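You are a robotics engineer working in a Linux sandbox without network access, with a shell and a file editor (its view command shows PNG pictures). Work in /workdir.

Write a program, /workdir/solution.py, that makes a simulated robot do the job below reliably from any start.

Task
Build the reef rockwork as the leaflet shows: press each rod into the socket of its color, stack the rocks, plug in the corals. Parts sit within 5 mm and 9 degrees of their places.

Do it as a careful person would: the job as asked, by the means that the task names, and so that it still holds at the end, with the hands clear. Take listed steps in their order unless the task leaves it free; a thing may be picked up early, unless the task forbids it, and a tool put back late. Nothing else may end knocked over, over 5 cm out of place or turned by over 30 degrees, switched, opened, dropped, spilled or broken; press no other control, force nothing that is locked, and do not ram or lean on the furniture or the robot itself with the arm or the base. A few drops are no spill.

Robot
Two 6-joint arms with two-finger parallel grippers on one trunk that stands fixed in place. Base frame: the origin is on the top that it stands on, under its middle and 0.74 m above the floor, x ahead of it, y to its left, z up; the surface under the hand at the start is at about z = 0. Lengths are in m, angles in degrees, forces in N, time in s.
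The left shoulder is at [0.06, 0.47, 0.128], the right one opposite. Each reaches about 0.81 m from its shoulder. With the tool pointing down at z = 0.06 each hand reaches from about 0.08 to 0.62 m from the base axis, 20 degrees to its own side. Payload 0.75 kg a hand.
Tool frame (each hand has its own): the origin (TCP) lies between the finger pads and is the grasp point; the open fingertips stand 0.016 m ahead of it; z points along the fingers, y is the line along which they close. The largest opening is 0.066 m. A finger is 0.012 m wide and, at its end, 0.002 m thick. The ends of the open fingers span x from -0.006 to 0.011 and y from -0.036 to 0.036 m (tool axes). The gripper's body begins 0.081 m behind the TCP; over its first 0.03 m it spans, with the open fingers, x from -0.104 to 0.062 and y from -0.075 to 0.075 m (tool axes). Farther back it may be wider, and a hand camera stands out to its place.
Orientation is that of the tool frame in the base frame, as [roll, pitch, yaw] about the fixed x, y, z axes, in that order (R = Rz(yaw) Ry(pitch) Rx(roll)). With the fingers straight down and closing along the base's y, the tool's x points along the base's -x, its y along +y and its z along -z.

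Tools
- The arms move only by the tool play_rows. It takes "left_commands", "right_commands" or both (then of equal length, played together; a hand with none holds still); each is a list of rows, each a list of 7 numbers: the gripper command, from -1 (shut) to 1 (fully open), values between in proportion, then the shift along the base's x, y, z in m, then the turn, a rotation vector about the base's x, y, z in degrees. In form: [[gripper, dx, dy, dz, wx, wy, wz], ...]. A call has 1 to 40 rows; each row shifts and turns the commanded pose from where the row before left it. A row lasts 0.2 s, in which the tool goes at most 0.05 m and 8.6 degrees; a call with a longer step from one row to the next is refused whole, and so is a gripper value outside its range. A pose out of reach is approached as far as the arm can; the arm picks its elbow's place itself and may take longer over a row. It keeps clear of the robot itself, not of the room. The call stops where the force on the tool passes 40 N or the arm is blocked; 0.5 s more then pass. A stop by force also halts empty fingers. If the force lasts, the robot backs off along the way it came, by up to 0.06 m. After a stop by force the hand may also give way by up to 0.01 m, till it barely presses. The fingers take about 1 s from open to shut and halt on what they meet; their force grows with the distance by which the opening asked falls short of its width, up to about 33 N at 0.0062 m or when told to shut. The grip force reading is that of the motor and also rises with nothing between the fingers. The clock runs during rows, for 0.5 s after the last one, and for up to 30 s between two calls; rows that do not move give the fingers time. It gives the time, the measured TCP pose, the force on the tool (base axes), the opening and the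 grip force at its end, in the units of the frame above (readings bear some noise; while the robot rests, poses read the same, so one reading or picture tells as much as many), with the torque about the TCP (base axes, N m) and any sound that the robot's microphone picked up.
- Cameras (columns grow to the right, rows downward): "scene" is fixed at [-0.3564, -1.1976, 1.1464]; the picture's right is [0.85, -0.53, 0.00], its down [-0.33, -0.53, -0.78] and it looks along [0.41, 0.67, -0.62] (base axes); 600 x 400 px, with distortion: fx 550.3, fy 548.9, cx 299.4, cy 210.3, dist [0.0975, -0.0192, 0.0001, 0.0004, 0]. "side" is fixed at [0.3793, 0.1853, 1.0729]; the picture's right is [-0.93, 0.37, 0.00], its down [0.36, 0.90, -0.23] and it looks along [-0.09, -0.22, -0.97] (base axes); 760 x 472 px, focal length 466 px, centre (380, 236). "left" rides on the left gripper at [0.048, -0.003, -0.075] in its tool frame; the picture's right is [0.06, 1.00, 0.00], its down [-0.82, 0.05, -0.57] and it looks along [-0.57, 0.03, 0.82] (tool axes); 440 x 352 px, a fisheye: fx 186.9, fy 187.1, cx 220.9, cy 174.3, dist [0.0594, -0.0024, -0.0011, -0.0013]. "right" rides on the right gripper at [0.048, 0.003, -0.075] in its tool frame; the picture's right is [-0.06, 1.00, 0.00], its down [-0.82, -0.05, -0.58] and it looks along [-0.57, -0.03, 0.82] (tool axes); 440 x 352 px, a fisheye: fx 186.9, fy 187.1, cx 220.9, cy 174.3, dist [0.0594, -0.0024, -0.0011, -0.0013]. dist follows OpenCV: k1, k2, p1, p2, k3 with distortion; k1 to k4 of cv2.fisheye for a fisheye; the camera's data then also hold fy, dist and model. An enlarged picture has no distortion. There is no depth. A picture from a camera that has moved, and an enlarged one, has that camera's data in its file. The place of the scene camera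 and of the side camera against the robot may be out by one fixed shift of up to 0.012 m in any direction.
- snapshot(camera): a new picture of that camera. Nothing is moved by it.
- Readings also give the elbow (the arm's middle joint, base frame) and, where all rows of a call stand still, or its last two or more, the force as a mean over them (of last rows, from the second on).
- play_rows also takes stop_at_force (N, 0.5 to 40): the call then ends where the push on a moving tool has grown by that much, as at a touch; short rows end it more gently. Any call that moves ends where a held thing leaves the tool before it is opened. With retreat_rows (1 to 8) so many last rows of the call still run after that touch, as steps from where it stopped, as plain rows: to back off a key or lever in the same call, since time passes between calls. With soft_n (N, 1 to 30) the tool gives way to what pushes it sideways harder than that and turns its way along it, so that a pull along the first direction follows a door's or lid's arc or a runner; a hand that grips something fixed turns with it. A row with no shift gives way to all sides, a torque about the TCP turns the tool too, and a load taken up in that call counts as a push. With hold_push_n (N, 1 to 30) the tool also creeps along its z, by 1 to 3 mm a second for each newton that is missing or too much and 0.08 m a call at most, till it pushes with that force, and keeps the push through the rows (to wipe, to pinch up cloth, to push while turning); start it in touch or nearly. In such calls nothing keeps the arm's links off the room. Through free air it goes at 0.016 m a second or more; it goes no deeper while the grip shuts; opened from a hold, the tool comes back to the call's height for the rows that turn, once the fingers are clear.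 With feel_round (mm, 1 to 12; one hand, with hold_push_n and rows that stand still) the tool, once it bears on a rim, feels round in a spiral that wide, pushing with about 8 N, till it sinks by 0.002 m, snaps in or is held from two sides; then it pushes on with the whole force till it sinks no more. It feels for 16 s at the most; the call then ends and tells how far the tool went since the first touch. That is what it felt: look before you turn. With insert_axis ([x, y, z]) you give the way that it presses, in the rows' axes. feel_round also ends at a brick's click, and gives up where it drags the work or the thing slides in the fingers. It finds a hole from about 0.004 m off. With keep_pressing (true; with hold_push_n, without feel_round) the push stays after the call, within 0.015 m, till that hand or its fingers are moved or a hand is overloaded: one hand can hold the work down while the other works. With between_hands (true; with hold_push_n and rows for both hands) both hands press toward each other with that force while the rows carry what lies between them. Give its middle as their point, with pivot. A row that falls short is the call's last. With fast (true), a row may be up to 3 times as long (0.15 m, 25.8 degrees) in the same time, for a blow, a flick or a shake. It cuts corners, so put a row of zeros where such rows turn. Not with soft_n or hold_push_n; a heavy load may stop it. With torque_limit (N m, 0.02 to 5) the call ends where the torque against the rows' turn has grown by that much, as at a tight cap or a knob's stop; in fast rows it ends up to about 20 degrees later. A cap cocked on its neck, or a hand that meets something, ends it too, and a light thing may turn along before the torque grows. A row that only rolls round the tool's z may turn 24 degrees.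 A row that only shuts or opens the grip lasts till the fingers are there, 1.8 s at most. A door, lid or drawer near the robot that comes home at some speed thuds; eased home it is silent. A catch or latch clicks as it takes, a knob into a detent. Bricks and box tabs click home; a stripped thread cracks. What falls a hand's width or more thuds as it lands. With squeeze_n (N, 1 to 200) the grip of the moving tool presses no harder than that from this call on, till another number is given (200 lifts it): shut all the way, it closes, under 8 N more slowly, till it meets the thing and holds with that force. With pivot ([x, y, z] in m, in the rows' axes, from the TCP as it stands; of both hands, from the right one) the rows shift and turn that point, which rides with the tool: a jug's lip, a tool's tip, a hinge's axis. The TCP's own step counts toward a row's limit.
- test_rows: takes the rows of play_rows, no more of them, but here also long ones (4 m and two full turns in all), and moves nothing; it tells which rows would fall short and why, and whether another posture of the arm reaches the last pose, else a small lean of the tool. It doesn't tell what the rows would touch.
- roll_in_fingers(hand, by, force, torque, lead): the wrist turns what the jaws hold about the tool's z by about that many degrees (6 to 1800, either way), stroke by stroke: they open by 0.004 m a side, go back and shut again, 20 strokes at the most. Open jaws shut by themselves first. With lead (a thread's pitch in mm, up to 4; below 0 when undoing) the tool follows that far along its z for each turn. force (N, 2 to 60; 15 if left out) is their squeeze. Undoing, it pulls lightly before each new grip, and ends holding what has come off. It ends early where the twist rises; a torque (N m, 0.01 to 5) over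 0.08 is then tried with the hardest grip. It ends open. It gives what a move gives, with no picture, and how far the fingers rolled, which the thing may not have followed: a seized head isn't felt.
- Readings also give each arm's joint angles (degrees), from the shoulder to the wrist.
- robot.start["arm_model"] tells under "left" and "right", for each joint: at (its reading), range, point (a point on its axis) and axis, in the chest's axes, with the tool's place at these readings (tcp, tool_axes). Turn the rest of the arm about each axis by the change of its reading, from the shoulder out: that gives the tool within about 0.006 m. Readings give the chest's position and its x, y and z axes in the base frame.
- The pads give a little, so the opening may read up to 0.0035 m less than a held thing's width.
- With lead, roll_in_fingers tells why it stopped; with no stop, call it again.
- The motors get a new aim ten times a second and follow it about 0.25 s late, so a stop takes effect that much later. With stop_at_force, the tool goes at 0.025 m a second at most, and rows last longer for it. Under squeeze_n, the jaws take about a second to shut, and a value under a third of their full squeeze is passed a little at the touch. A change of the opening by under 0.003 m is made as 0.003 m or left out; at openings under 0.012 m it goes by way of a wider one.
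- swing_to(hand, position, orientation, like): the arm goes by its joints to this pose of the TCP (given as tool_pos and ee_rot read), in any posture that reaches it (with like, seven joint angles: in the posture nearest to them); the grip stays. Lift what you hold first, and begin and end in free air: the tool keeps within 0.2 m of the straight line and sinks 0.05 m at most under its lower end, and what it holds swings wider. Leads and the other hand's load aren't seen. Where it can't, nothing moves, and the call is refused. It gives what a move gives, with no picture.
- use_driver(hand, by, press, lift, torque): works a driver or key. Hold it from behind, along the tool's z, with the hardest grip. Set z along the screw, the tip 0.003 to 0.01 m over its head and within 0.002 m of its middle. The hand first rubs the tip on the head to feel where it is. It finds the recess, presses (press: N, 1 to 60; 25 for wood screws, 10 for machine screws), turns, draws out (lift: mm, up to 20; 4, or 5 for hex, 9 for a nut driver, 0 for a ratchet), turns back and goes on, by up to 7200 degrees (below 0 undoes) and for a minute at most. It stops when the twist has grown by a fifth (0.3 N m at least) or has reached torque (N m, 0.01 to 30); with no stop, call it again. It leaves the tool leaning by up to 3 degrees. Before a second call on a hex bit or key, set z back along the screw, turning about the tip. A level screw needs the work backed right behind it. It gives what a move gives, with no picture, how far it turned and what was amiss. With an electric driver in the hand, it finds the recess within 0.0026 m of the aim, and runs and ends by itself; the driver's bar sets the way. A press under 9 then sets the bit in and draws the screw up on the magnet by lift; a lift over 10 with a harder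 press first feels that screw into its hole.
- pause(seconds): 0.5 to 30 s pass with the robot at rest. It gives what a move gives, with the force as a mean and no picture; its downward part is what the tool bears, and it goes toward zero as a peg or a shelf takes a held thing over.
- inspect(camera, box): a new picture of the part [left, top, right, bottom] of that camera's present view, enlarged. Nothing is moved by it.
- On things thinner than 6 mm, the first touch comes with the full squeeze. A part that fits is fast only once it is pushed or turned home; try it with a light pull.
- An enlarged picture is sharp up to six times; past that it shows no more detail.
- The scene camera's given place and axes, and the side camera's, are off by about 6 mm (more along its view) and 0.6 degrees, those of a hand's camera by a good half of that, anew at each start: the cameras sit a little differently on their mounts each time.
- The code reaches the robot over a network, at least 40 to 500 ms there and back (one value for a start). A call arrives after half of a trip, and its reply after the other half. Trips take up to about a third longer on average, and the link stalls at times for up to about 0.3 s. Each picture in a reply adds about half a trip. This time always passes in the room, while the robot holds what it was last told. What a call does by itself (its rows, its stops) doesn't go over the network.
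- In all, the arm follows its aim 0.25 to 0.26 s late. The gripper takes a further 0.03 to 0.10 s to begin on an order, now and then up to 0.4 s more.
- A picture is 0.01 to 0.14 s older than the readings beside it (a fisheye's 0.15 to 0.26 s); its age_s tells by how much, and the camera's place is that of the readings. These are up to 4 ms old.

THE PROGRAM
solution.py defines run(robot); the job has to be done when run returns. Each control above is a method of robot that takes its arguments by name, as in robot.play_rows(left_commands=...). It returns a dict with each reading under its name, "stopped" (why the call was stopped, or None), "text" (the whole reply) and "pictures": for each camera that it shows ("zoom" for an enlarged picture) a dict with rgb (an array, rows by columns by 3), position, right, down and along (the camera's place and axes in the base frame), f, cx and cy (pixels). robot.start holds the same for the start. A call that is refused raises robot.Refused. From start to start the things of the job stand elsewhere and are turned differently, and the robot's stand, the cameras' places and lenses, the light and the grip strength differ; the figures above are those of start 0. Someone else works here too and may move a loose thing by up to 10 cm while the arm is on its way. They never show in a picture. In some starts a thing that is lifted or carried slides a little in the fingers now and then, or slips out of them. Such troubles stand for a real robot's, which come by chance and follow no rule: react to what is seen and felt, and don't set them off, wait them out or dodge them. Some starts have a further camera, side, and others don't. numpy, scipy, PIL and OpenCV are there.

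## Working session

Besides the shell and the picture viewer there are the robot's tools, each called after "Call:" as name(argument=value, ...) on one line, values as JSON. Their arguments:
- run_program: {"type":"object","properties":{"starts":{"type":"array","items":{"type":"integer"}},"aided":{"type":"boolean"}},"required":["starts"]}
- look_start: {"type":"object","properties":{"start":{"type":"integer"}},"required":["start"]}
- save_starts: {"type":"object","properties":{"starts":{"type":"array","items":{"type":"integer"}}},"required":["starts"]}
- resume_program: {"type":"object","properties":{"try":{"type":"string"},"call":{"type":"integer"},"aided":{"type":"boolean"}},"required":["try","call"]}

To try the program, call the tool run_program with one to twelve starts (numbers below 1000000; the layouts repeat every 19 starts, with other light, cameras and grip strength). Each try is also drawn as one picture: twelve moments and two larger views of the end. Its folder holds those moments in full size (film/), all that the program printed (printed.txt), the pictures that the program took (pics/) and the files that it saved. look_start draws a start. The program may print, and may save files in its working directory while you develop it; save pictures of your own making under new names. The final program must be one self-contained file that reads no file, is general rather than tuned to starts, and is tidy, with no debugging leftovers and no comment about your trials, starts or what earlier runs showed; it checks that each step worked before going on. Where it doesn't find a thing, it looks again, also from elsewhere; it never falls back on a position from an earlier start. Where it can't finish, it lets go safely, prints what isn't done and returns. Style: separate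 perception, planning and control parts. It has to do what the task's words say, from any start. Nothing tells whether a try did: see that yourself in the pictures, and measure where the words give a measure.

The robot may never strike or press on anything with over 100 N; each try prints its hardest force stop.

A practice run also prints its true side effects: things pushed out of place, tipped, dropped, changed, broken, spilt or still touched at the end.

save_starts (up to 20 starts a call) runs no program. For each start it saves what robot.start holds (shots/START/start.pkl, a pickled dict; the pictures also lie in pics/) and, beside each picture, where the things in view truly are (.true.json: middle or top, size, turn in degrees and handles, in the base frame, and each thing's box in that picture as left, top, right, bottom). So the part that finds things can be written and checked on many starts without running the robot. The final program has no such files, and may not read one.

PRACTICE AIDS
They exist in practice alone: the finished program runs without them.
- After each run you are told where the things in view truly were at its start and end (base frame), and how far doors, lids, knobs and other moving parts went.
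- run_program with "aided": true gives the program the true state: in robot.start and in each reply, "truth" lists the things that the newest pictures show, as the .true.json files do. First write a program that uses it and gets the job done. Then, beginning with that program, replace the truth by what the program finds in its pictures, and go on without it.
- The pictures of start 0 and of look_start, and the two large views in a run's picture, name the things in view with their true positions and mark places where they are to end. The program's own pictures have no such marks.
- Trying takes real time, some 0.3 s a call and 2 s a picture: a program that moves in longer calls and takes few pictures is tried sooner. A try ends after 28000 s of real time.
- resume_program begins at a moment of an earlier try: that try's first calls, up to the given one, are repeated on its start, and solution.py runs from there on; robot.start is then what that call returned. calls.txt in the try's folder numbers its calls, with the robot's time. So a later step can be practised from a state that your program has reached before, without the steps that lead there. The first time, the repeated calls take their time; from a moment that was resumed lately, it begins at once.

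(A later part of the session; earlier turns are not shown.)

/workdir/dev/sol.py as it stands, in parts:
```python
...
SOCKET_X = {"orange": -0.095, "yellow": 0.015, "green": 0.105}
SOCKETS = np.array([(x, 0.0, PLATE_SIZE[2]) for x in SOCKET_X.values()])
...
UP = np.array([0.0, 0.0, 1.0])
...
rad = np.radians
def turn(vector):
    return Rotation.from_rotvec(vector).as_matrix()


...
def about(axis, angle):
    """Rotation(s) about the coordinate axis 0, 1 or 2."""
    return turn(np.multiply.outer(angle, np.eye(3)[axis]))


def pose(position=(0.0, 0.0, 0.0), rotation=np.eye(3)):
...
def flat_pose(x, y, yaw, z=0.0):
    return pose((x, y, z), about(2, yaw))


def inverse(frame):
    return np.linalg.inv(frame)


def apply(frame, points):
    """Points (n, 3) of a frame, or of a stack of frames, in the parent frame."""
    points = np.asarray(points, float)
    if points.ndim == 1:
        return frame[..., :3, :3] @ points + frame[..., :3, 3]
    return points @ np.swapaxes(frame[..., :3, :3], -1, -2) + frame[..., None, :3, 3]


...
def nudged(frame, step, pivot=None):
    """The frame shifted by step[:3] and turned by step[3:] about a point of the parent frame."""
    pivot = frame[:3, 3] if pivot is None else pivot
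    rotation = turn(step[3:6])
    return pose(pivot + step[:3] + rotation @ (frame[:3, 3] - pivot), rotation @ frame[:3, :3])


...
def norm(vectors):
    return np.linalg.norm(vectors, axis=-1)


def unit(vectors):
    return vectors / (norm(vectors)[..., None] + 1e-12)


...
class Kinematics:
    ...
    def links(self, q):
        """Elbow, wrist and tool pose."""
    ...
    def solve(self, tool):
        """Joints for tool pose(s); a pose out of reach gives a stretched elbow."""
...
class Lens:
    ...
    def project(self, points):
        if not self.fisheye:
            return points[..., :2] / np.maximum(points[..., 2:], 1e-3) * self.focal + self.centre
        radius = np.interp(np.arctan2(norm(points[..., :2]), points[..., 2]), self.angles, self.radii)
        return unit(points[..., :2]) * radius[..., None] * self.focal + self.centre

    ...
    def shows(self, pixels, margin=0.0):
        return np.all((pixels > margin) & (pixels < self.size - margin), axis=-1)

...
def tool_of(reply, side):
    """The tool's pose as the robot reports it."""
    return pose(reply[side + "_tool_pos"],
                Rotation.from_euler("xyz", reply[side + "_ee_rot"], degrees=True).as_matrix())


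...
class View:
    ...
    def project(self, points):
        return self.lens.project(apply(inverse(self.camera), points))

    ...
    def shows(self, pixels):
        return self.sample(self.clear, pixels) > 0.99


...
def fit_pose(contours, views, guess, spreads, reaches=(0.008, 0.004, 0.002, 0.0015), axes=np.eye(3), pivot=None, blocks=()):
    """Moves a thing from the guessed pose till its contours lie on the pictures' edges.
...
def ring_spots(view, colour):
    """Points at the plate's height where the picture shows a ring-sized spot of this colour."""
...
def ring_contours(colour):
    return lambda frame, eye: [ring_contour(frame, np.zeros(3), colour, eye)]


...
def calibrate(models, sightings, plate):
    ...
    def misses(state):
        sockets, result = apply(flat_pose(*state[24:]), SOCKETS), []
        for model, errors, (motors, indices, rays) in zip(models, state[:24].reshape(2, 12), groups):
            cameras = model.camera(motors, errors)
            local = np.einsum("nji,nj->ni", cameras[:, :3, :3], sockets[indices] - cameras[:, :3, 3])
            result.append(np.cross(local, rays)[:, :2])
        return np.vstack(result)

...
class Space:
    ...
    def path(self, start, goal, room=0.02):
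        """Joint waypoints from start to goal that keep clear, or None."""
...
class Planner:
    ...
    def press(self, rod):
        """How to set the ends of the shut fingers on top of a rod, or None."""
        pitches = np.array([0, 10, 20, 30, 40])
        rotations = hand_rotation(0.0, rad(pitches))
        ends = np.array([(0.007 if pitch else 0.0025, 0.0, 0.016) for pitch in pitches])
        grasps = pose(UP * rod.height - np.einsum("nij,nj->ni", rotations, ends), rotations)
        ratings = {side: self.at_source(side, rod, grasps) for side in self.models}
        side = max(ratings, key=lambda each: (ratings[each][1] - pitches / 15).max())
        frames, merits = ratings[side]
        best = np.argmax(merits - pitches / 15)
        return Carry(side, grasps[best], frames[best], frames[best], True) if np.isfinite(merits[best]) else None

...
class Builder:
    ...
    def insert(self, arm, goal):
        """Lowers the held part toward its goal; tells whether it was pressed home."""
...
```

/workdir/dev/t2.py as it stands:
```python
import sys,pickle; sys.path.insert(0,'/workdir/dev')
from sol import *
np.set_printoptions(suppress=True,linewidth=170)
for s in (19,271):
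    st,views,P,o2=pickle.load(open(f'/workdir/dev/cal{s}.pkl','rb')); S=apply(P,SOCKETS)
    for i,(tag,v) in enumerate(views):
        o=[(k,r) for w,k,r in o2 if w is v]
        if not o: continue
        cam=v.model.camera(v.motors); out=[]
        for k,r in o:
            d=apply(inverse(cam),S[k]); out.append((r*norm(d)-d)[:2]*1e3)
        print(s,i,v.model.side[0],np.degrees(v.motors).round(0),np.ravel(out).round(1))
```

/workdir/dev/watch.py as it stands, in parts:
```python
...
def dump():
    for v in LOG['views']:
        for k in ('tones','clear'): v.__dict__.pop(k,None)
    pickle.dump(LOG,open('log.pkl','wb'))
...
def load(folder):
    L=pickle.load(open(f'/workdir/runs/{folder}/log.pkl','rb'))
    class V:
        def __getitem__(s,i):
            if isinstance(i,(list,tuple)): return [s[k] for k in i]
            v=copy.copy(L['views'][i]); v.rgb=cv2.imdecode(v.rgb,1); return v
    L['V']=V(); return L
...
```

```bash
cd /workdir && cat dev/src/80_job.py; cat dev/watch.py
```

```text
# =============================================================================
# Control: the job
# =============================================================================

ENTERED = 0.005  # a part that has gone in so far stays there
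SEARCH = ((0.0, 0.0), (0.0022, 0.0), (-0.0022, 0.0), (0.0, 0.002), (0.0, -0.002))  # along and across the camera's view
ATTEMPTS = 12


class Builder:
    """Puts in the parts one after the other, and checks each with the hand cameras."""

    def __init__(self, robot):
        self.robot = robot
        self.scene = Scene()
        self.crew = Crew(robot, self.scene)
        self.planner = Planner(self.scene, self.crew.models)
        self.failures = (Trouble, robot.Refused)
        self.undone = list(self.scene.parts)

    def build(self):
        self.crew.prepare()
        for _ in range(2):
            while self.undone:
                self.install(self.undone[0])
                self.undone.pop(0)
            self.review()
            if not self.undone:
                break

    def install(self, part):
        for attempt in range(1, ATTEMPTS + 1):
            try:
                if self.advance(part):
                    return
            except self.failures as trouble:
                print(f"{part.name}: {trouble}")
                part.placed = False
                self.recover(let_go=attempt % 3 == 0)
        raise Trouble(f"the {part.name} could not be put in")

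    def advance(self, part):
        """Does the next thing that a part needs; tells whether it now sits in its place."""
        for arm in self.crew.arms.values():
            if arm.load is part:
                return self.deliver(arm)
        side = None if part.placed else self.inspect(part)
        if part.placed and isinstance(part, Rock) and self.scene.seated(part):
            return True
        carry = self.planner.press(part) if part.placed and isinstance(part, Rod) else self.planner.carry(part, side)
        if carry is None:
            raise Trouble("no arm can take it")
        arm = self.crew.take_turn(carry.side)
        if part.placed:
            return self.press(arm, part, carry) if isinstance(part, Rod) else self.reseat(arm, part, carry)
        self.pick(arm, part, carry)
        if carry.final:
            return self.deliver(arm)
        self.set_down(arm, carry.target)
        return False

    def inspect(self, part):
        """Takes a close look at a part and at what is near it; tells which arm did."""
        if part.frame is None:
            self.crew.find_missing(self.crew.survey(vary=1.0))
        if part.frame is None:
            raise Trouble("not found")
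        carry = self.planner.carry(part)
        if carry is None:
            arm, near = self.crew.take_turn("left" if part.frame[1, 3] > 0 else "right"), None
        else:
            arm = self.crew.take_turn(carry.side)
            near = arm.model.solve(shifted(carry.source @ carry.grasp, 0.08 * UP))
        arm.set_fingers(FULL_GAP)
        views = self.crew.look_round(arm, outline_points(part), [part], near, above=LOOSE_TOP + 0.01)
        if not track(part, views, self.scene):
            part.frame = None
            raise Trouble("it is not where it was")
        track_neighbours(part, views, self.scene)
        part.placed = self.scene.engaged(part)
        return arm.side

    def grasp(self, arm, part, carry):
        """Closes the fingers on a part, after a last look from straight above it."""
        rise = approach_height(part, carry.source, carry.grasp)
        arm.set_fingers(part.opening)
        self.crew.travel(arm, arm.model.solve(shifted(carry.source @ carry.grasp, rise * UP)))
        view = self.crew.look(arm, apply(carry.source, part.cloud), 15)
        fit = fit_close(part, view, self.scene, carry.source)
        if not convincing(fit):
            raise Trouble("it has moved")
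        part.frame = nearest(part.equivalents(fit.frame), carry.source)
        tool = part.frame @ carry.grasp
        arm.settle(shifted(tool, rise * UP), PAD, within=0.0012)
        arm.line(tool, step=0.01, free=False)
        miss = apply(arm.tool, PAD) - apply(tool, PAD)
        if norm(miss) > 0.005:
            raise Trouble("the fingers met something")
        if abs(miss[2]) > 0.001:
            arm.line(shifted(tool, -miss[2] * UP), free=False)
        arm.set_fingers(0.0)
        if not part.grip[0] < arm.gap < part.grip[1]:
            raise Trouble("the fingers missed it")
        arm.held = arm.grasped = inverse(arm.tool) @ part.frame
        arm.held[1, 3] = inverse(carry.grasp)[1, 3]
        arm.load, arm.target = part, carry.target
        part.frame, part.placed = None, False
        return rise

    def pick(self, arm, part, carry):
        rise = self.grasp(arm, part, carry)
        self.lift(arm, max(rise, 0.045))
        self.measure_load(arm)

    def lift(self, arm, height):
        """Goes straight up, as far as the arm can."""
        for share in (1.0, 0.75, 0.5, 0.25):
            target = shifted(arm.aimed, share * height * UP)
            if arm.model.slack(arm.model.solve(target)) > -rad(2.5):
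                return arm.line(target, step=0.012, free=False)

    def measure_load(self, arm):
        """Looks where the part sits in the fingers; tells whether it has slid."""
        view = self.crew.look_at_load(arm)
        if arm.gap < arm.load.grip[0]:
            raise Trouble("it slipped out of the fingers")
        fit, slid = fit_held(arm.load, view, arm.grasped)
        arm.held = inverse(view.tool) @ fit.frame
        arm.grasped = arm.held if slid else arm.grasped
        return slid

    def deliver(self, arm):
        """Brings the held part to its place and lets go; tells whether it sits there."""
        part = arm.load
        self.sight_supports(arm, self.hover_pose(arm))
        self.crew.travel(arm, arm.model.solve(self.hover_pose(arm)))
        for offset in SEARCH:
            self.measure_load(arm)
            view = heading_of(apply(arm.tool, PAD) - arm.model.camera(arm.motors)[:3, 3])
            goal = shifted(self.seat_pose(arm), about(2, view) @ (*offset, 0.0))
            arm.settle(shifted(goal @ inverse(arm.held), (part.depth + 0.004) * UP), arm.held[:3, 3])
            home = self.insert(arm, goal)
            height = arm.load_frame[2, 3] - goal[2, 3]
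            if height < part.depth - ENTERED:
                self.release(arm, shifted(goal, max(height, 0.0) * UP), placed=True)
                return self.check(arm, part) and home
            self.lift(arm, part.depth + 0.01 - height)
        raise Trouble("it does not go in")

    def seat_pose(self, arm):
        """The held part's goal, turned as planned if the part's turn is free."""
        goal = nearest(arm.load.equivalents(self.scene.goal(arm.load)), arm.target)
        if arm.model.slack(arm.model.solve(goal @ inverse(arm.held))) < 0:
            goals, merit = self.planner.at_seat(arm.side, arm.load, inverse(arm.held)[None])
            if not np.isfinite(merit[0]):
                self.put_aside(arm)
                raise Trouble("its place is out of reach with this grip")
            goal = arm.target = goals[0]
        return goal

    def hover_pose(self, arm):
        return shifted(self.seat_pose(arm) @ inverse(arm.held), (arm.load.depth + CLEAR_ABOVE) * UP)

    def sight_supports(self, arm, hover):
        """Measures what the held part is to go into or onto; follows the plate if that has been moved."""
        scene, part, near = self.scene, arm.load, arm.model.solve(hover)
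        for attempt in range(3):
            points = np.vstack([entry + lathe((0.013, 0.0), (0.005, -0.012), count=4) for entry in scene.entries(part)])
            self.crew.take_turn(arm.side)
            views = self.crew.look_round(arm, points, part.supports, near, above=scene.top() + 0.012, margin=16)
            if fit_supports(part, views, scene):
                return
            track(scene.plate, self.crew.survey(vary=min(attempt, 1)), scene)
        raise Trouble("its place was not found")

    def insert(self, arm, goal):
        """Lowers the held part toward its goal; tells whether it was pressed home."""
        part, is_rock = arm.load, isinstance(arm.load, Rock)
        for _ in range(2):
            home = arm.bear_down(goal @ inverse(arm.held), arm.held[:3, 3], part.seating_force,
                                 part.depth - part.lead_in, 0.015 if is_rock else 0.0)
            if home and arm.gap > part.grip[0] or not self.measure_load(arm):
                break
        return home or is_rock

    def set_down(self, arm, frame):
        """Puts the held part on the table."""
        self.crew.travel(arm, arm.model.solve(shifted(frame @ inverse(arm.held), 0.05 * UP)))
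        self.measure_load(arm)
        arm.line(shifted(frame @ inverse(arm.held), 0.012 * UP), step=0.012)
        self.lower_and_release(arm, frame)

    def lower_and_release(self, arm, frame):
        arm.bear_down(shifted(frame @ inverse(arm.held), -0.004 * UP), arm.held[:3, 3], 0.0, 0.02, 0.0)
        self.release(arm, arm.load_frame, placed=False)

    def put_aside(self, arm):
        """Puts the held part on the table nearby or, failing that, on whatever is under it."""
        stop = self.planner.nearest_stop(arm.side, arm.load, inverse(arm.held), arm.tool[:3, 3])
        if stop is not None:
            return self.set_down(arm, stop)
        self.lower_and_release(arm, shifted(arm.load_frame, -apply(arm.load_frame, arm.load.cloud)[:, 2].min() * UP))

    def release(self, arm, frame, placed):
        part, arm.load = arm.load, None
        part.frame, part.placed = frame, placed
        arm.set_fingers(part.opening)
        self.lift(arm, approach_height(part, frame, inverse(arm.held)) + 0.01)

    def check(self, arm, part):
        """Looks whether a part that has just been put in sits in its place."""
        scene, points = self.scene, outline_points(part)
        views = [self.crew.look(arm, points, 25)] + self.crew.look_round(arm, points, [part], margin=25, count=1)
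        part.placed = False
        fit = fit_built(part, views, scene, part.frame)
        if not convincing(fit):
            raise Trouble("it is not where it was put")
        part.frame = fit.frame
        if not scene.seated(part):
            fit_plate(part.middle, views, scene)
        part.placed = scene.engaged(part)
        if scene.seated(part) and isinstance(part, Rod):
            part.frame = scene.goal(part)
        return scene.seated(part)

    def reseat(self, arm, part, carry):
        """Takes a part that is in or on its supports again, and brings it home."""
        self.grasp(arm, part, carry)
        goal = self.seat_pose(arm)
        if isinstance(part, Rock):
            height = arm.load_frame[2, 3] - goal[2, 3]
            arm.line(shifted(goal @ inverse(arm.held), (height + 0.004) * UP), free=False)
        home = self.insert(arm, goal)
        self.release(arm, shifted(goal, max(arm.load_frame[2, 3] - goal[2, 3], 0.0) * UP), placed=True)
        return self.check(arm, part) and home

    def press(self, arm, rod, carry):
        """Presses a rod home by its top, with the shut fingers."""
        top, tool = apply(inverse(carry.grasp), UP * rod.height), carry.source @ carry.grasp
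        arm.set_fingers(0.0)
        self.crew.travel(arm, arm.model.solve(shifted(tool, 0.025 * UP)))
        arm.settle(shifted(tool, 0.005 * UP), top, within=0.0008, tries=5)
        home = arm.bear_down(shifted(tool, (rod.seat[2, 3] - rod.frame[2, 3]) * UP), top, rod.seating_force)
        self.lift(arm, 0.04)
        arm.set_fingers(rod.opening)
        rod.frame = self.scene.goal(rod)
        return self.check(arm, rod) and home

    def review(self):
        """Looks at the corals once more: they are only in their places if all that is under them is."""
        scene = self.scene
        corals = [part for part in scene.parts if isinstance(part, Coral)]
        arm = min(self.crew.arms.values(), key=lambda each: norm(each.tool[:3, 3] - scene.plate.middle))
        points = np.vstack([outline_points(coral) for coral in corals])
        views = self.crew.look_round(arm, points, corals, above=scene.top() + 0.02, margin=12)
        for coral in corals:
            fit = fit_built(coral, views, scene, coral.frame)
            if fit.seen > 0.5 and not (convincing(fit) and norm(fit.frame[:3, 3] - coral.frame[:3, 3]) < 0.005):
                coral.placed = False
                self.undone.append(coral)

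    def recover(self, let_go):
        """Brings the hands clear of the work, with nothing in them if `let_go` says so."""
        for arm in self.crew.arms.values():
            try:
                arm.wait()
                if arm.load is not None and arm.gap < arm.load.grip[0]:
                    arm.load = None
                if arm.load is None and arm.opening == 0.0:
                    arm.set_fingers(min(max(arm.gap + 0.02, 0.036), FULL_GAP))
                arm.aimed = arm.tool
                if arm.tool[2, 3] < 0.2:
                    self.lift(arm, 0.05)
                if arm.load is not None and let_go:
                    self.put_aside(arm)
            except self.failures as trouble:
                print(f"{arm.side} arm: {trouble}")

    def withdraw(self):
        for arm in sorted(self.crew.arms.values(), key=lambda each: each.tool[2, 3]):
            try:
                self.crew.rest(arm)
            except self.failures as trouble:
                print(f"{arm.side} arm: {trouble}")


def run(robot):
    builder = Builder(robot)
    try:
        builder.build()
    except builder.failures as trouble:
        print(f"Stopped: {trouble}")
        builder.recover(let_go=True)
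    builder.withdraw()
    names = ", ".join(part.name for part in builder.undone)
    print(f"Not done: {names}." if names else "The rockwork is built.")
"""Dev wrapper: runs sol.run with logging (truth only for the log)."""
import sys,pickle,traceback,copy,os; sys.path.insert(0,'/workdir/dev')
import sol
from sol import *
np.set_printoptions(suppress=True,linewidth=200,precision=1)
LOG={'views':[],'fits':[],'states':[],'calls':[]}
R=[None]; T0=time.time(); OUT=[None]
NAME={'plate':'rock base plate'}
class Spy:
    def __init__(s,r): s.r=r; s.start=r.start; s.Refused=r.Refused; s.truth={t['name']:t for t in r.start.get('truth',[]) or []}; s.n=0; s.t=0; s.fresh=set()
    def __getattr__(s,k):
        f=getattr(s.r,k)
        def g(**kw):
            o=f(**kw); s.n+=1; s.t=o.get('time_s',s.t)
            if k=='play_rows':
                LOG['calls'].append((s.n,kw,{x:y for x,y in o.items() if x not in ('pictures','truth')}))
                extra=[l for l in o['text'].split('\n') if l.strip() and not l.startswith(('left','right','chest','time_s','stops so far'))]
                if extra or o['stopped']: say('!!',o['stopped'],str(extra)[:260])
            for t in o.get('truth',[]) or []:
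                old=s.truth.get(t['name'])
                if old and t['name'] not in s.fresh and norm(np.subtract(old['centre'],t['centre']))>.012 and not any(a.load is not None and a.load.name==t['name'] for a in (B[0].crew.arms.values() if B[0] else ())):
                    say('** moved',t['name'],old['centre'],old['yaw'],old['tilt'],'->',t['centre'],t['yaw'],t['tilt'])
                s.truth[t['name']]=t
            return o
        return g
B=[None]
def say(*a):
    if OUT[0] is None: OUT[0]=open('trace.txt','w')
    print('%4d %4.0f'%(R[0].n if R[0] else 0,R[0].t if R[0] else 0),*a,file=OUT[0],flush=True)
def err(thing,frame):
    t=R[0].truth.get(NAME.get(thing.name,thing.name)) if R[0] else None
    if t is None: return ''
    e=(apply(frame,UP*thing.height/2)-t['centre'])*1e3
    return 'err %s tilt %.0f/%.0f'%(e,np.degrees(tilt_of(frame)),t['tilt'])+('' if isinstance(thing,RoundPart) else ' yaw %.0f'%np.degrees(wrap(heading_of(frame[:3,0])-rad(t['yaw']))))
def fs(fit): return 'None' if fit is None else 'a%.2f s%.2f n%d'%(fit.agreement,fit.seen,getattr(fit,'count',0))
def ids(views): return [getattr(v,'id',-1) for v in views]
def wrap_fn(owner,name,after):
    f=getattr(owner,name)
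    def g(*a,**k):
        t=time.process_time(); r=f(*a,**k); after(r,time.process_time()-t,*a,**k); return r
    setattr(owner,name,g)
def frames(sc): return [(None if t.frame is None else t.frame.copy(),t.placed) for t in sc.things]
def rec(kind,thing,views,fit,guess=None):
    LOG['fits'].append(dict(kind=kind,name=thing.name,views=ids(views),fit=fit,guess=guess,scene=frames(B[0].scene),truth=dict(R[0].truth),n=R[0].n))
def on_view(v,dt,crew,arm,*a,**k):
    v.id=len(LOG['views']); c=copy.copy(v); c.rgb=cv2.imencode('.jpg',v.rgb,[1,97,cv2.IMWRITE_JPEG_SAMPLING_FACTOR,cv2.IMWRITE_JPEG_SAMPLING_FACTOR_444])[1]; c.n=R[0].n; c.truth=dict(R[0].truth); LOG['views'].append(c)
DEPTH=[0]
def install_hooks():
    wrap_fn(Crew,'look',on_view); wrap_fn(Crew,'look_at_load',on_view)
    def f(r,dt,thing,views,scene,area=None,*a,**k):
        rec('locate',thing,views,r); say('locate',thing.name,fs(r),err(thing,r.frame) if r else '','%.0fs'%dt, ids(views) if len(views)<4 else '')
    wrap_fn(sol,'locate',f)
    ft=sol.fit_thing
    def fit_thing(thing,views,scene,guess,*a,**k):
        r=ft(thing,views,scene,guess,*a,**k)
        if sys._getframe(1).f_code.co_name=='track': rec('track',thing,views,r,guess); say(' track',thing.name,fs(r),'d',difference(guess,r.frame)[:3]*1e3,err(thing,r.frame),ids(views))
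        return r
    sol.fit_thing=fit_thing
    def f(r,dt,part,views,scene,guess,*a): rec('built',part,views,r,guess); say(' built',part.name,fs(r),'d',difference(guess,r.frame)[:3]*1e3,err(part,r.frame),ids(views))
    wrap_fn(sol,'fit_built',f)
    def f(r,dt,part,view,scene,guess): rec('close',part,[view],r,guess); say(' close',fs(r),'d',difference(guess,r.frame)[:3]*1e3,err(part,r.frame),view.id)
    wrap_fn(sol,'fit_close',f)
    def f(r,dt,part,view,held):
        r,slid=r
        if slid: say(' SLID')
        rec('held',part,[view],r,held); h=inverse(view.tool)@r.frame; d=difference(held,h)
        say(' held',fs(r),'gap %.1f'%(view.gap*1e3),'d',d[:3]*1e3,np.degrees(d[3:]),err(part,r.frame),view.id)
    wrap_fn(sol,'fit_held',f)
    def f(r,dt,point,views,scene): rec('plate',scene.plate,views,r); say(' plate',fs(r),err(scene.plate,r.frame),ids(views))
    wrap_fn(sol,'fit_plate',f)
    def f(r,dt,part,views,scene): r or say(' supports FAIL')
    wrap_fn(sol,'fit_supports',f)
    def f(r,dt,*a): say('calibrate',np.percentile(r[1]*1e3,[50,90,100]).round(2).tolist(),len(r[1]),err(B[0].scene.plate,r[0]))
    wrap_fn(sol,'calibrate',f)
    def f(c,dt,pl,part,*a):
        say(' carry',None if c is None else '%s pitch %.0f roll %.0f %s'%(c.side,-np.degrees(np.arctan2(c.grasp[2,0],-c.grasp[2,2])),np.degrees(np.arcsin(c.grasp[2,1])),'' if c.final else 'STOP %s'%(c.target[:2,3]*1e3)),'%.0fs'%dt)
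    wrap_fn(Planner,'carry',f)
    P=[]
    def f(r,dt,arm,target,point,force): P.append((force,apply(arm.tool,point),arm.reply[arm.side+'_ft_force'][2]))
    wrap_fn(Arm,'push',f)
    bd=Arm.bear_down
    def bear_down(arm,target,point,*a,**k):
        P.clear(); g=apply(target,point); e0=(apply(arm.tool,point)-g)*1e3
        try: r=bd(arm,target,point,*a,**k)
        finally: say(' down',e0,' '.join('%d:%.0f'%(f,m)+'(%.1f %.1f %.1f)'%tuple((p-g)*1e3) for f,p,m in P))
        return r
    Arm.bear_down=bear_down
    def f(r,dt,arm,target,point=np.zeros(3),**k): say(' settle',(apply(arm.tool,point)-apply(target,point))*1e3)
    wrap_fn(Arm,'settle',f)
    def f(r,dt,self,arm,part):
        o=self.scene.offset(part); say(' check',r,'%.1f %.1f %.1f'%(o[0]*1e3,o[1]*1e3,np.degrees(o[2])),'TRUE',true_off(part))
    wrap_fn(Builder,'check',f)
    plan=Builder.advance
    def plan2(self,part):
        say('==',part.name,'real %.0f'%(time.time()-T0)); LOG['states'].append((R[0].n,part.name,snapshot(self))); return plan(self,part)
    Builder.advance=plan2
    init=Builder.__init__
    def init2(self,robot): init(self,robot); B[0]=self
    Builder.__init__=init2
    def pr(*a): say('PRINT',*a); print(R[0].n,*a)
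    sol.print=pr
def snapshot(b):
    arms=list(b.crew.arms.values()); r=b.robot; b.robot=None; fl=b.failures; b.failures=None; b.crew.__dict__.pop('prepare',None)
    for a in arms: a.robot=None; a.reply={k:v for k,v in a.reply.items() if k not in ('pictures','truth')}
    s=pickle.dumps(b); b.robot=r; b.failures=fl
    for a in arms: a.robot=r
    return s
def true_off(part):
    T=R[0].truth
    if part.name not in T or 'rock base plate' not in T: return ''
    p,t=T['rock base plate'],T[part.name]; P=flat_pose(*p['centre'][:2],rad(p['yaw']))
    e=(apply(inverse(P@part.seat),np.array(t['centre']))-UP*part.height/2)*1e3
    return '%s t%d'%(e,t['tilt'])+(' y%d'%np.degrees(wrap(rad(t['yaw']-p['yaw']))) if isinstance(part,Rock) else '')
def dump():
    for v in LOG['views']:
        for k in ('tones','clear'): v.__dict__.pop(k,None)
    pickle.dump(LOG,open('log.pkl','wb'))
def watched(robot,body=None):
    R[0]=Spy(robot); install_hooks()
    try: (body or sol.run)(R[0])
    except Exception: say(traceback.format_exc()); print(traceback.format_exc()[-900:])
    if B[0] and R[0].truth:
        for p in B[0].scene.parts: say('END',p.name,true_off(p))
    print('calls',R[0].n,'real %.0f cpu %.0f'%(time.time()-T0,time.process_time())); dump()
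def resumed(robot,folder,n):
    L=pickle.load(open(f'/workdir/runs/{folder}/log.pkl','rb')); n0,name,s=[x for x in L['states'] if x[0]==n][0]
    def body(r):
        b=pickle.loads(s); b.robot=r; r.n=n0; B[0]=b
        for a in b.crew.arms.values(): a.robot=r
        names=[p.name for p in b.scene.parts]
        b.failures=(Trouble,r.Refused); b.undone=b.scene.parts[names.index(name):]; b.crew.prepare=lambda: None
        sol.Builder=lambda robot: b
        sol.run(r)
    watched(robot,body)
# ---- offline helpers
def load(folder):
    L=pickle.load(open(f'/workdir/runs/{folder}/log.pkl','rb'))
    class V:
        def __getitem__(s,i):
            if isinstance(i,(list,tuple)): return [s[k] for k in i]
            v=copy.copy(L['views'][i]); v.rgb=cv2.imdecode(v.rgb,1); return v
    L['V']=V(); return L
def scene_of(rec):
    sc=Scene()
    for t,(f,p) in zip(sc.things,rec['scene']): t.frame,t.placed=f,p
    return sc,[t for t in sc.things if t.name==rec['name']][0]
def overlay(view,contours,im=None,col=(255,0,0)):
    im=view.rgb.copy() if im is None else im
    for c in contours:
        if len(c.points):
            for p in view.project(c.points): cv2.circle(im,tuple(int(x) for x in np.clip((p-.5)*16,-3e4,3e4)),10 if view.lens.fisheye else 20,col,-1,cv2.LINE_AA,4)
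    return im
```

```bash
cd /workdir && cat /tmp/t2.py; cat /tmp/ov.py; cat /tmp/c.py; ls runs; ls runs/023_start1024 | head; python3 - <<'E'
import sys; sys.path.insert(0,'dev')
from watch import *
L=load('023_start1024')
print(len(L['views']),len(L['calls']))
n,kw,o=L['calls'][50]; print(o.keys()); print(o['text'])
print(L['views'][20].truth['rock base plate'])
E
```

```text
import sys; sys.path.insert(0,'/workdir/dev')
from watch import *
L=load(sys.argv[1])
# per-view ring misses against truth-relative plate
for m in {v.model.side:v.model for v in L['views']}.values(): print(m.side,np.degrees(m.errors[:6]).round(2),(m.errors[6:9]*1e3).round(1),np.degrees(m.errors[9:]).round(2))
P=[r for r in L['fits'] if r['kind']=='locate'][0]['scene'][0][0]
for v0 in L['views']:
    if v0.id>int(sys.argv[2]): break
    v=L['V'][v0.id]; out=[]
    for k,c in enumerate(SOCKET_X):
        g=apply(P,SOCKETS[k])
        if not v.shows(v.project(g[None,None]))[0,0]: continue
        fit=fit_pose(ring_contours(c),[v],pose(g),(0.01,0.01,0.0,0,0,0),(0.004,0.004,0.004,0.002))
        if fit.agreement>.7 and fit.seen>.6: out.append('%s%s'%(c[0],(fit.frame[:2,3]-g[:2])*1e3))
    if out: print(v.id,v.model.side[0],np.degrees(v.motors).round(0).astype(int),'L' if v.load is not None else '',*out)
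import sys; sys.path.insert(0,'/workdir/dev')
from watch import *
import plot
# usage: folder kind:name:n ...
L=load(sys.argv[1]); ims=[]
for a in sys.argv[2:]:
    kind,name,n=a.split(':')
    r=[r for r in L['fits'] if r['kind']==kind and r['name'].startswith(name) and r['n']==int(n)][0]
    sc,t=scene_of(r)
    for v in L['V'][r['views']][:4]:
        im=v.rgb.copy()
        if r['guess'] is not None and kind!='held': im=overlay(v,t.contours(r['guess'],v.eye),im,(0,0,255))
        if r['fit']: im=overlay(v,t.contours(r['fit'].frame,v.eye),im)
        if v.lens.fisheye: im=im[:,44:396]
        ims.append(cv2.resize(im,(440,440),interpolation=cv2.INTER_AREA))
plot.grid(ims,min(len(ims),3) if len(ims)!=4 else 2,'/tmp/a.png')
import sys; sys.path.insert(0,'/workdir/dev')
from watch import *
L=load(sys.argv[1]); lo,hi=int(sys.argv[2]),int(sys.argv[3])
for n,kw,o in L['calls']:
    if lo<=n<=hi:
        side=[k for k in kw if k.endswith('commands')][0].split('_')[0]; rows=np.array(kw[side+'_commands'])
        print(n,side,len(rows),'sum',rows[:,1:4].sum(0)*1e3,rows[:,4:].sum(0),'g %.2f'%rows[-1,0],'pos',np.array(o[side+'_tool_pos'])*1e3,'q',np.array(o[side+'_joint angles']),'F',o[side+'_ft_force'],'gap',o[side+'_finger_gap'],o['stopped'])
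        t=[l for l in o['text'].split('\n') if l.strip() and not l.startswith(('left_','right_','chest','time_s','stops so far'))]
        if t: print('    ',t)
002_start2
003_start16
004_start16
005_start10
006_start10
007_start10
007_start12
008_start29
010_start29
010_start48
010_start67
011_start19
011_start271
011_start334
012_start19
013_start19
014_start19
015_start19
016_start334
017_start38
017_start40
017_start61
017_start82
018_start61
019_start61
020_start61
021_start334
022_start19
022_start334
023_start1009
023_start1013
023_start1022
023_start1024
calls.txt
film
film.png
log.pkl
pics
printed.txt
solution.py
trace.txt
191 575
dict_keys(['stopped', 'text', 'time_s', 'left_tool_pos', 'left_ee_rot', 'left_ft_force', 'left_wrist_torque', 'left_finger_gap', 'left_gripper_force', 'left_joint angles', 'left_elbow', 'right_tool_pos', 'right_ee_rot', 'right_ft_force', 'right_wrist_torque', 'right_finger_gap', 'right_gripper_force', 'right_joint angles', 'right_elbow', "left joints allow a turn about the tool's z of", 'chest position', 'chest axes'])
time_s: 206.9
left_tool_pos: [0.1713, -0.0157, 0.102]
left_ee_rot: [173.9, 18.8, 96.1]
left_ft_force: [1.2, -4.6, -0.8]
left_wrist_torque: [0.02, 0.05, 0.05]
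left_finger_gap: 0.0085
left_gripper_force: 28.0
left_joint angles: [78.9, 18.4, 0.0, 91.9, -5.7, 50.7, -1.2]
left_elbow: [0.0891, 0.3221, 0.3939]
right_tool_pos: [0.3145, -0.5122, 0.3108]
right_ee_rot: [179.9, -11.4, 169.3]
right_ft_force: [0.6, -0.4, 0.2]
right_wrist_torque: [-0.02, 0.0, -0.03]
right_finger_gap: 0.066
right_gripper_force: 0.1
right_joint angles: [-9.6, -10.0, 0.0, 86.0, 0.3, 115.5, 1.1]
right_elbow: [0.0661, -0.4712, 0.4339]
left joints allow a turn about the tool's z of: [170.0, -170.0]
chest position: [0.0001, 0.0001, 0.128]
chest axes: [[1.0, 0.0, 0.0], [0.0, 1.0, 0.0], [0.0, 0.0, 1.0]]
{'name': 'rock base plate', 'centre': [0.195, 0.068, 0.009], 'size': [0.31, 0.12, 0.018], 'yaw': 75.0, 'tilt': 0, 'foot_top_z': [0.0, 0.018]}
```

```bash
mkdir -p /workdir/dev/data && cd /workdir && cat > dev/ringdata.py <<'E'
"""Collects ring sightings of logged runs: motors, last joint directions, ray, true ring place."""
import sys; sys.path.insert(0,'/workdir/dev')
from watch import *
def collect(folder):
    L=load(folder); out=[]
    calls=L['calls']; models={v.model.side:v.model for v in L['views']}
    hist={s:[] for s in models}
    for n,kw,o in calls:
        for s,m in models.items():
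            if s+'_commands' in kw: hist[s].append((n,m.solve(tool_of(o,s))))
    for v0 in L['views']:
        t=v0.truth.get('rock base plate')
        if t is None: continue
        P=flat_pose(*t['centre'][:2],rad(t['yaw'])); v=L['V'][v0.id]; s=v.model.side
        h=[q for n,q in hist[s] if n<=v.n]; sense=np.zeros(6)
        for q in h[::-1]:
            d=v.motors-q; sense=np.where((sense==0)&(np.abs(d)>rad(1)),np.sign(d),sense)
        for k,c in enumerate(SOCKET_X):
            g=apply(P,SOCKETS[k])
            if not v.shows(v.project(g[None,None]))[0,0]: continue
            spots=[p for p in ring_spots(v,c) if norm(p-g)<0.02]
            best=None
            for guess in spots+[g]:
                fit=fit_pose(ring_contours(c),[v],pose(guess),(0.01,0.01,0.01,0,0,0),(0.004,0.004,0.002))
                if fit.agreement>.7 and fit.seen>.65 and (best is None or fit.agreement>best.agreement): best=fit
            if best is not None:
                loc=apply(inverse(v.camera),best.frame[:3,3])
                out.append(dict(id=v.id,side=s,q=v.motors,sense=sense,k=k,loc=loc,plate=(*t['centre'][:2],t['yaw']),fish=v.lens.fisheye,load=v.load is not None,a=best.agreement,seen=best.seen))
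    return dict(S=out,models=models)
if __name__=='__main__':
    for f in sys.argv[1:]:
        D=collect(f); pickle.dump(D,open(f'/workdir/dev/data/rings_{f}.pkl','wb'))
        print(f,[(s,sum(x['side']==s for x in D['S'])) for s in ('left','right')],{x['plate'] for x in D['S']})
E
(python3 dev/ringdata.py 022_start19 022_start334 023_start1009 & python3 dev/ringdata.py 023_start1013 023_start1022 023_start1024; wait)
```

```text
022_start19 [('left', 68), ('right', 45)] {(0.242, -0.013, 70.0)}
022_start334 [('left', 67), ('right', 40)] {(0.24, 0.09, -82.0), (0.241, 0.089, -82.0)}
023_start1009 [('left', 61), ('right', 46)] {(0.21, -0.106, -94.0)}
023_start1013 [('left', 70), ('right', 36)] {(0.274, 0.095, 161.0), (0.276, 0.09, 160.0), (0.276, 0.091, 160.0)}
023_start1022 [('left', 71), ('right', 43)] {(0.161, 0.08, -81.0), (0.161, 0.082, -81.0), (0.162, 0.079, -81.0), (0.161, 0.081, -81.0)}
023_start1024 [('left', 92), ('right', 48)] {(0.195, 0.068, 75.0)}
```

```bash
cd /workdir && cat > dev/errfit.py <<'E'
import sys; sys.path.insert(0,'/workdir/dev')
from watch import *
FOLD=['022_start19','022_start334','023_start1009','023_start1013','023_start1022','023_start1024']
def axes_points(m,q):
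    waist=about(2,q[:,0]); up=waist@about(1,q[:,1]); fo=waist@about(1,q[:,1]+q[:,2]); r4=fo@about(2,q[:,3]); r5=r4@about(1,q[:,4])
    el,wr,tool=m.links(q); sh=np.tile(m.shoulder,(len(q),1))
    return [np.tile(UP,(len(q),1)),waist[...,1],waist[...,1],fo[...,2],r4[...,1],r5[...,2]],[sh,sh,el,wr,wr,wr],el,wr,tool
def torques(m,q):
    ax,pt,el,wr,tool=axes_points(m,q)
    masses=[(1,(m.shoulder+el)/2,0.8),(2,el*.4+wr*.6,0.9),(5,apply(tool,np.array([-0.01,0,-0.125])),0.9)]
    T=np.zeros((len(q),6))
    for j in range(6):
        for last,c,ms in masses:
            if j<=last: T[:,j]+=(np.cross(c-pt[j],-9.81*ms*UP)*ax[j]).sum(1)
    return T
GROUPS={'off':rad([1,1,1,3,3,4.]),'mount':np.r_[.003,.003,.004,rad([.35]*3)],'flex':rad([.0001,.4,.6,1.5,1.5,3.]),'back':rad([.5]*6),'gback':rad([.5]*6),'len':np.full(3,.003),'base':np.r_[.004,.004,.004,rad([.5,.5])],
        'gain':np.full(6,.02),'ecc':rad([1.]*12),'foc':np.array([.01,.01]),'twist':rad([.5]*4),'lat':np.full(4,.003)}
def cam(m,q,sense,p):
    g=lambda k: p.get(k,np.zeros(len(GROUPS[k])))
    T=torques(m,q)
    j=q+g('off')+g('flex')*T-g('back')*sense+g('gback')*np.tanh(T/.05)+g('gain')*(q-rad([0,20,90,0,70,0]))+g('ecc')[:6]*np.sin(q)+g('ecc')[6:]*np.cos(q)
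    ln=np.array([m.upper,m.fore,m.hand])+g('len'); b=g('base'); tw=g('twist'); lt=g('lat')
    F=pose(m.shoulder+b[:3],turn([b[3],b[4],0]))@pose(rotation=about(2,j[:,0]))@pose((lt[0],lt[1],0),about(0,tw[0]))@pose(rotation=about(1,j[:,1]))@pose(UP*ln[0],about(0,tw[1]))@pose(rotation=about(1,j[:,2]))@pose(UP*ln[1]+(lt[2],0,0),about(0,tw[2]))
    F=F@pose(rotation=about(2,j[:,3])@about(1,j[:,4]))@pose((0,lt[3],0),about(0,tw[3]))@pose(rotation=about(2,j[:,5]))@pose(UP*ln[2])
    return F@nudged(m.given_mount,g('mount'))
def fit(D,side,groups,sel=None,sig=.0007,truthw=True):
    S=[x for x in D['S'] if x['side']==side and (sel is None or sel(x))]; m=D['models'][side]
    plates=sorted({x['plate'] for x in S}); pi=np.array([plates.index(x['plate']) for x in S])
    q=np.array([x['q'] for x in S]); sense=np.array([x['sense'] for x in S]); k=np.array([x['k'] for x in S]); loc=np.array([x['loc'] for x in S]); rays=unit(loc)
    w=np.array([0.4 if x['fish'] else 1 for x in S])
    sp=np.concatenate([GROUPS[g] for g in groups]); cuts=np.cumsum([len(GROUPS[g]) for g in groups])
    def unpack(x): return dict(zip(groups,np.split(x[:cuts[-1]]*sp,cuts[:-1])))
    def miss(x):
        p=unpack(x); d=x[cuts[-1]:].reshape(-1,3)*(.0005,.0005,rad(.4))
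        P=np.array([flat_pose(a+e[0],b+e[1],rad(y)+e[2]) for (a,b,y),e in zip(plates,d)])[pi]
        pts=np.einsum('nij,nj->ni',P[:,:3,:3],SOCKETS[k])+P[:,:3,3]
        C=cam(m,q,sense,p); l=np.einsum('nji,nj->ni',C[:,:3,:3],pts-C[:,:3,3])
        r=rays
        if 'foc' in p: r=unit(rays*np.r_[1+p['foc'],1])
        return np.cross(l,r)
    r=least_squares(lambda x: np.r_[(miss(x)*w[:,None]).ravel()/sig,x],np.zeros(cuts[-1]+3*len(plates)),loss='soft_l1')
    return unpack(r.x),norm(miss(r.x)),S,r.cost
def data(f): return pickle.load(open(f'/workdir/dev/data/rings_{f}.pkl','rb'))
if __name__=='__main__':
    for extra in [[],['flex'],['back'],['gback'],['len'],['base'],['gain'],['ecc'],['foc'],['twist'],['lat']]:
        out=[]
        for f in FOLD:
            D=data(f)
            for s in ('left','right'):
                p,e,S,c=fit(D,s,['off','mount']+extra); out.append('%4.2f'%(np.sqrt(np.mean(np.minimum(e,.003)**2))*1e3))
        print('%-8s'%'+'.join(extra),*out,flush=True)
E
time python3 dev/errfit.py
```

```text
         0.36 0.25 0.71 0.44 0.54 0.67 0.45 0.44 0.40 0.39 0.48 0.82
flex     0.32 0.24 0.76 0.41 0.54 0.59 0.36 0.48 0.43 0.38 0.42 0.83
back     0.37 0.24 0.77 0.44 0.52 0.67 0.42 0.52 0.45 0.36 0.44 0.78
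gback    0.33 0.25 0.70 0.46 0.54 0.62 0.42 0.43 0.40 0.38 0.47 0.82
len      0.37 0.23 0.84 0.36 0.54 0.74 0.47 0.43 0.41 0.41 0.49 0.83
base     0.29 0.24 0.63 0.31 0.52 0.63 0.28 0.31 0.31 0.32 0.37 0.81
gain     0.39 0.24 0.75 0.44 0.54 0.68 0.35 0.45 0.42 0.34 0.46 0.83
ecc      0.35 0.21 0.74 0.34 0.51 0.53 0.31 0.40 0.38 0.27 0.43 0.84
foc      0.32 0.25 0.70 0.43 0.54 0.67 0.43 0.43 0.40 0.38 0.47 0.82
twist    0.34 0.22 0.66 0.41 0.50 0.60 0.44 0.43 0.37 0.39 0.46 0.78
lat      0.34 0.22 0.81 0.34 0.50 0.60 0.44 0.47 0.41 0.37 0.47 0.83
real	0m23.767s
user	0m23.863s
sys	0m0.044s
```

```bash
cd /workdir && cat > /tmp/e1.py <<'E'
import sys; sys.path.insert(0,'/workdir/dev')
from errfit import *
f,s=sys.argv[1:3]; D=data(f); m=D['models'][s]
p,e,S,c=fit(D,s,['off','mount']+sys.argv[3:])
print('run  ',np.degrees(m.errors[:6]).round(2).tolist(),(m.errors[6:9]*1e3).round(1),np.degrees(m.errors[9:]).round(2).tolist())
print('refit',np.degrees(p['off']).round(2).tolist(),(p['mount'][:3]*1e3).round(1),np.degrees(p['mount'][3:]).round(2).tolist(),{k:(v*1e3).round(1).tolist() for k,v in p.items() if k not in('off','mount')})
for i in sorted({x['id'] for x in S}):
    J=[j for j,x in enumerate(S) if x['id']==i]; x=S[J[0]]
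    print(i,'F' if x['fish'] else ' ','L' if x['load'] else ' ',np.degrees(x['q']).round(0).astype(int),' '.join('%s%.1f(%d)'%('oyg'[S[j]['k']],e[j]*1e3,norm(S[j]['loc'])*1e3) for j in J))
E
python3 /tmp/e1.py 023_start1024 left; python3 /tmp/e1.py 023_start1024 right
```

```text
run   [1.82, -0.42, 0.12, -4.49, -1.61, -1.7] [0.9 6.1 6.7] [0.31, -0.02, -0.04]
refit [0.52, -0.33, 0.12, -4.49, -1.76, -3.16] [0.1 3.2 5.7] [-0.28, 0.07, -0.04] {}
2 F   [-35   1  77   0 114   0] g1.0(405)
3 F   [-79   3  76   0 114   1] o0.5(447) y0.5(393)
4 F   [-85  19  57   0  95   0] o0.8(374) y0.3(355) g0.3(371)
5 F   [-55  21  54   0  94   0] o0.4(399) y0.5(357)
12     [ -91   52   38   30  115 -117] o0.6(192) y0.6(237) g1.0(301)
13 F   [ -91   52   38   30  115 -117] o0.5(192) y0.7(231) g1.0(299)
14     [-113   -9  126   54   63 -104] o0.5(336) y0.1(278) g0.3(260)
15     [-104  -35  139   48   51  -87] o0.6(380) y0.7(308) g0.8(271)
16     [-47  14  87 -21  74 -84] o0.2(311) y0.5(267)
17 F   [-47  14  87 -21  74 -84] o0.2(310) y0.6(265)
18     [-90  30  71  28  90 -82] o0.5(225) y0.1(226) g0.5(265)
19     [-62  51  32  -4 114 -34] o0.3(250) y0.5(236) g0.7(260)
20     [-82  12  70  16  93  65] o0.1(373) y0.3(338) g0.3(336)
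21     [-38  -3 114 -38  57  64] o0.6(351) y0.2(263) g0.1(207)
22     [-71  26  71   6  84 120] o0.2(252) y0.1(225) g0.1(247)
23 F   [-71  26  71   6  84 120] o0.5(250) y0.4(223) g0.3(255)
24     [-16  -7 124 -52  67 121] o0.3(418) y0.3(319) g0.6(247)
25 F   [-16  -7 124 -52  67 121] o0.4(414) y0.3(316) g0.8(246)
36 F   [-39 -18 128   7  52 -31] g0.4(236)
40   L [-91  31  77  21  51 -20] o0.7(179)
41   L [-70  31  75   1  52   5] o0.9(173)
49   L [-91  27  72  14  70 -29] y0.3(249)
50   L [-65   0 100   5  55 -11] y0.3(256)
52     [-73  19 103  10  41 -12] y0.4(123)
56     [-73  15 100   9  48 -10] y0.2(160)
57     [-66  18 100  14  48 -33] o0.6(214)
62   L [-50   3  98   2  67  25] g0.4(241)
63   L [-82 -10 112  -3  51   6] g0.4(255)
64     [-63   9 108   6  55   1] g0.3(155)
65     [-63  10 110   5  52   1] g0.1(139)
67     [-63  11 109   5  53   1] g0.1(140)
68     [-63  10 108   5  55   1] g0.2(147)
69     [-62  10 109   5  53   1] g0.0(142)
70     [-62   9 109   5  54   1] g0.1(147)
71     [-62  11 109   4  54   2] g0.2(141)
72     [-63  15 105   7  58   0] g0.3(132)
75 F   [-30   0  78   5 118   1] o0.3(542) y0.5(466) g1.2(421)
76 F   [-71   2  77   5 117   2] o0.3(462) y0.3(400)
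77 F   [-94  16  61   5  99   2] o0.5(386) y0.1(368)
78 F   [-51  18  59   5  88   1] o0.2(415)
85 F   [ -75   16   95    5   77 -162] y0.4(169)
86 F   [ -55  -10  127    5   40 -162] y0.5(226) g0.7(190)
89   L [-66  36  59 -16 102 141] g0.2(243)
90   L [-36  18  88 -26  96 121] g0.5(232)
91     [-35  32  98 -45  90 140] o0.5(282) y0.4(184) g0.6(118)
92     [-35  34  98 -45  89 141] o0.4(281) y0.1(179) g0.6(111)
93     [-35  33  97 -45  90 140] o0.5(283) y0.3(184) g0.6(118)
94     [-35  29  95 -45  94 134] y0.0(198)
95     [-46  13 103 -23  81 134] o0.4(303) y0.3(214) g0.5(162)
run   [-1.51, -0.17, 0.33, 1.72, -0.29, -0.31] [-2.2  2.5  4.7] [-0.35, -0.25, -0.03]
refit [-0.57, -0.15, 0.33, 1.71, -0.28, -0.31] [-2.1  2.4  4.4] [-0.35, -0.27, -0.03] {}
9 F   [ 81   3  75   0 114   0] o1.0(414) y1.1(479) g0.9(550)
10 F   [85 19 56  0 96  0] o0.3(356) y0.4(388) g0.6(453)
11 F   [55 20 55  0 93  0] o0.6(377) y0.1(418)
26     [  51   51   41   35   93 -102] o0.7(249) y0.6(250) g0.3(290)
27     [  64   53   29   17   96 -103] o0.7(247) y0.7(235) g0.6(264)
28     [ 87  50  31 -20  96 -93] o1.3(254) y1.2(242) g1.4(270)
29     [ 40  -5 123  57  46 -77] o0.2(279) y0.2(366) g0.2(445)
30     [ 52 -11 129  61  30 -71] o0.1(259) y0.2(348) g0.3(430)
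31     [ 83   9 103 -18  31  34] o0.2(200) y0.1(265) g0.1(337)
32     [61 39 51 18 81 67] o0.3(253) y0.3(257) g0.2(292)
33     [108   1 118 -63  48  86] o0.1(253) y0.2(334) g0.4(412)
34     [ 82  51  36 -14  90  96] o0.2(212) y0.1(194) g0.2(225)
35     [ 97  47  26 -27 102 111] o0.1(323) y0.1(321) g0.1(351)
81 F   [ 21   8  71  -2 121   0] y6.0(598)
82 F   [ 77   4  74  -2 115   0] o0.8(416) y0.9(479)
83 F   [85 11 65 -2 94  0] o0.4(365) y0.4(409)
84 F   [ 59  34  34  -2 103   0] y5.1(405)
105     [76 27 79 -4 74 -2] y0.1(255)
110   L [85 50 37 -6 78  5] y0.1(210)
111   L [70 46 43 -6 76  5] y0.0(205)
114     [75 50 46  5 79  6] g0.2(218)
```

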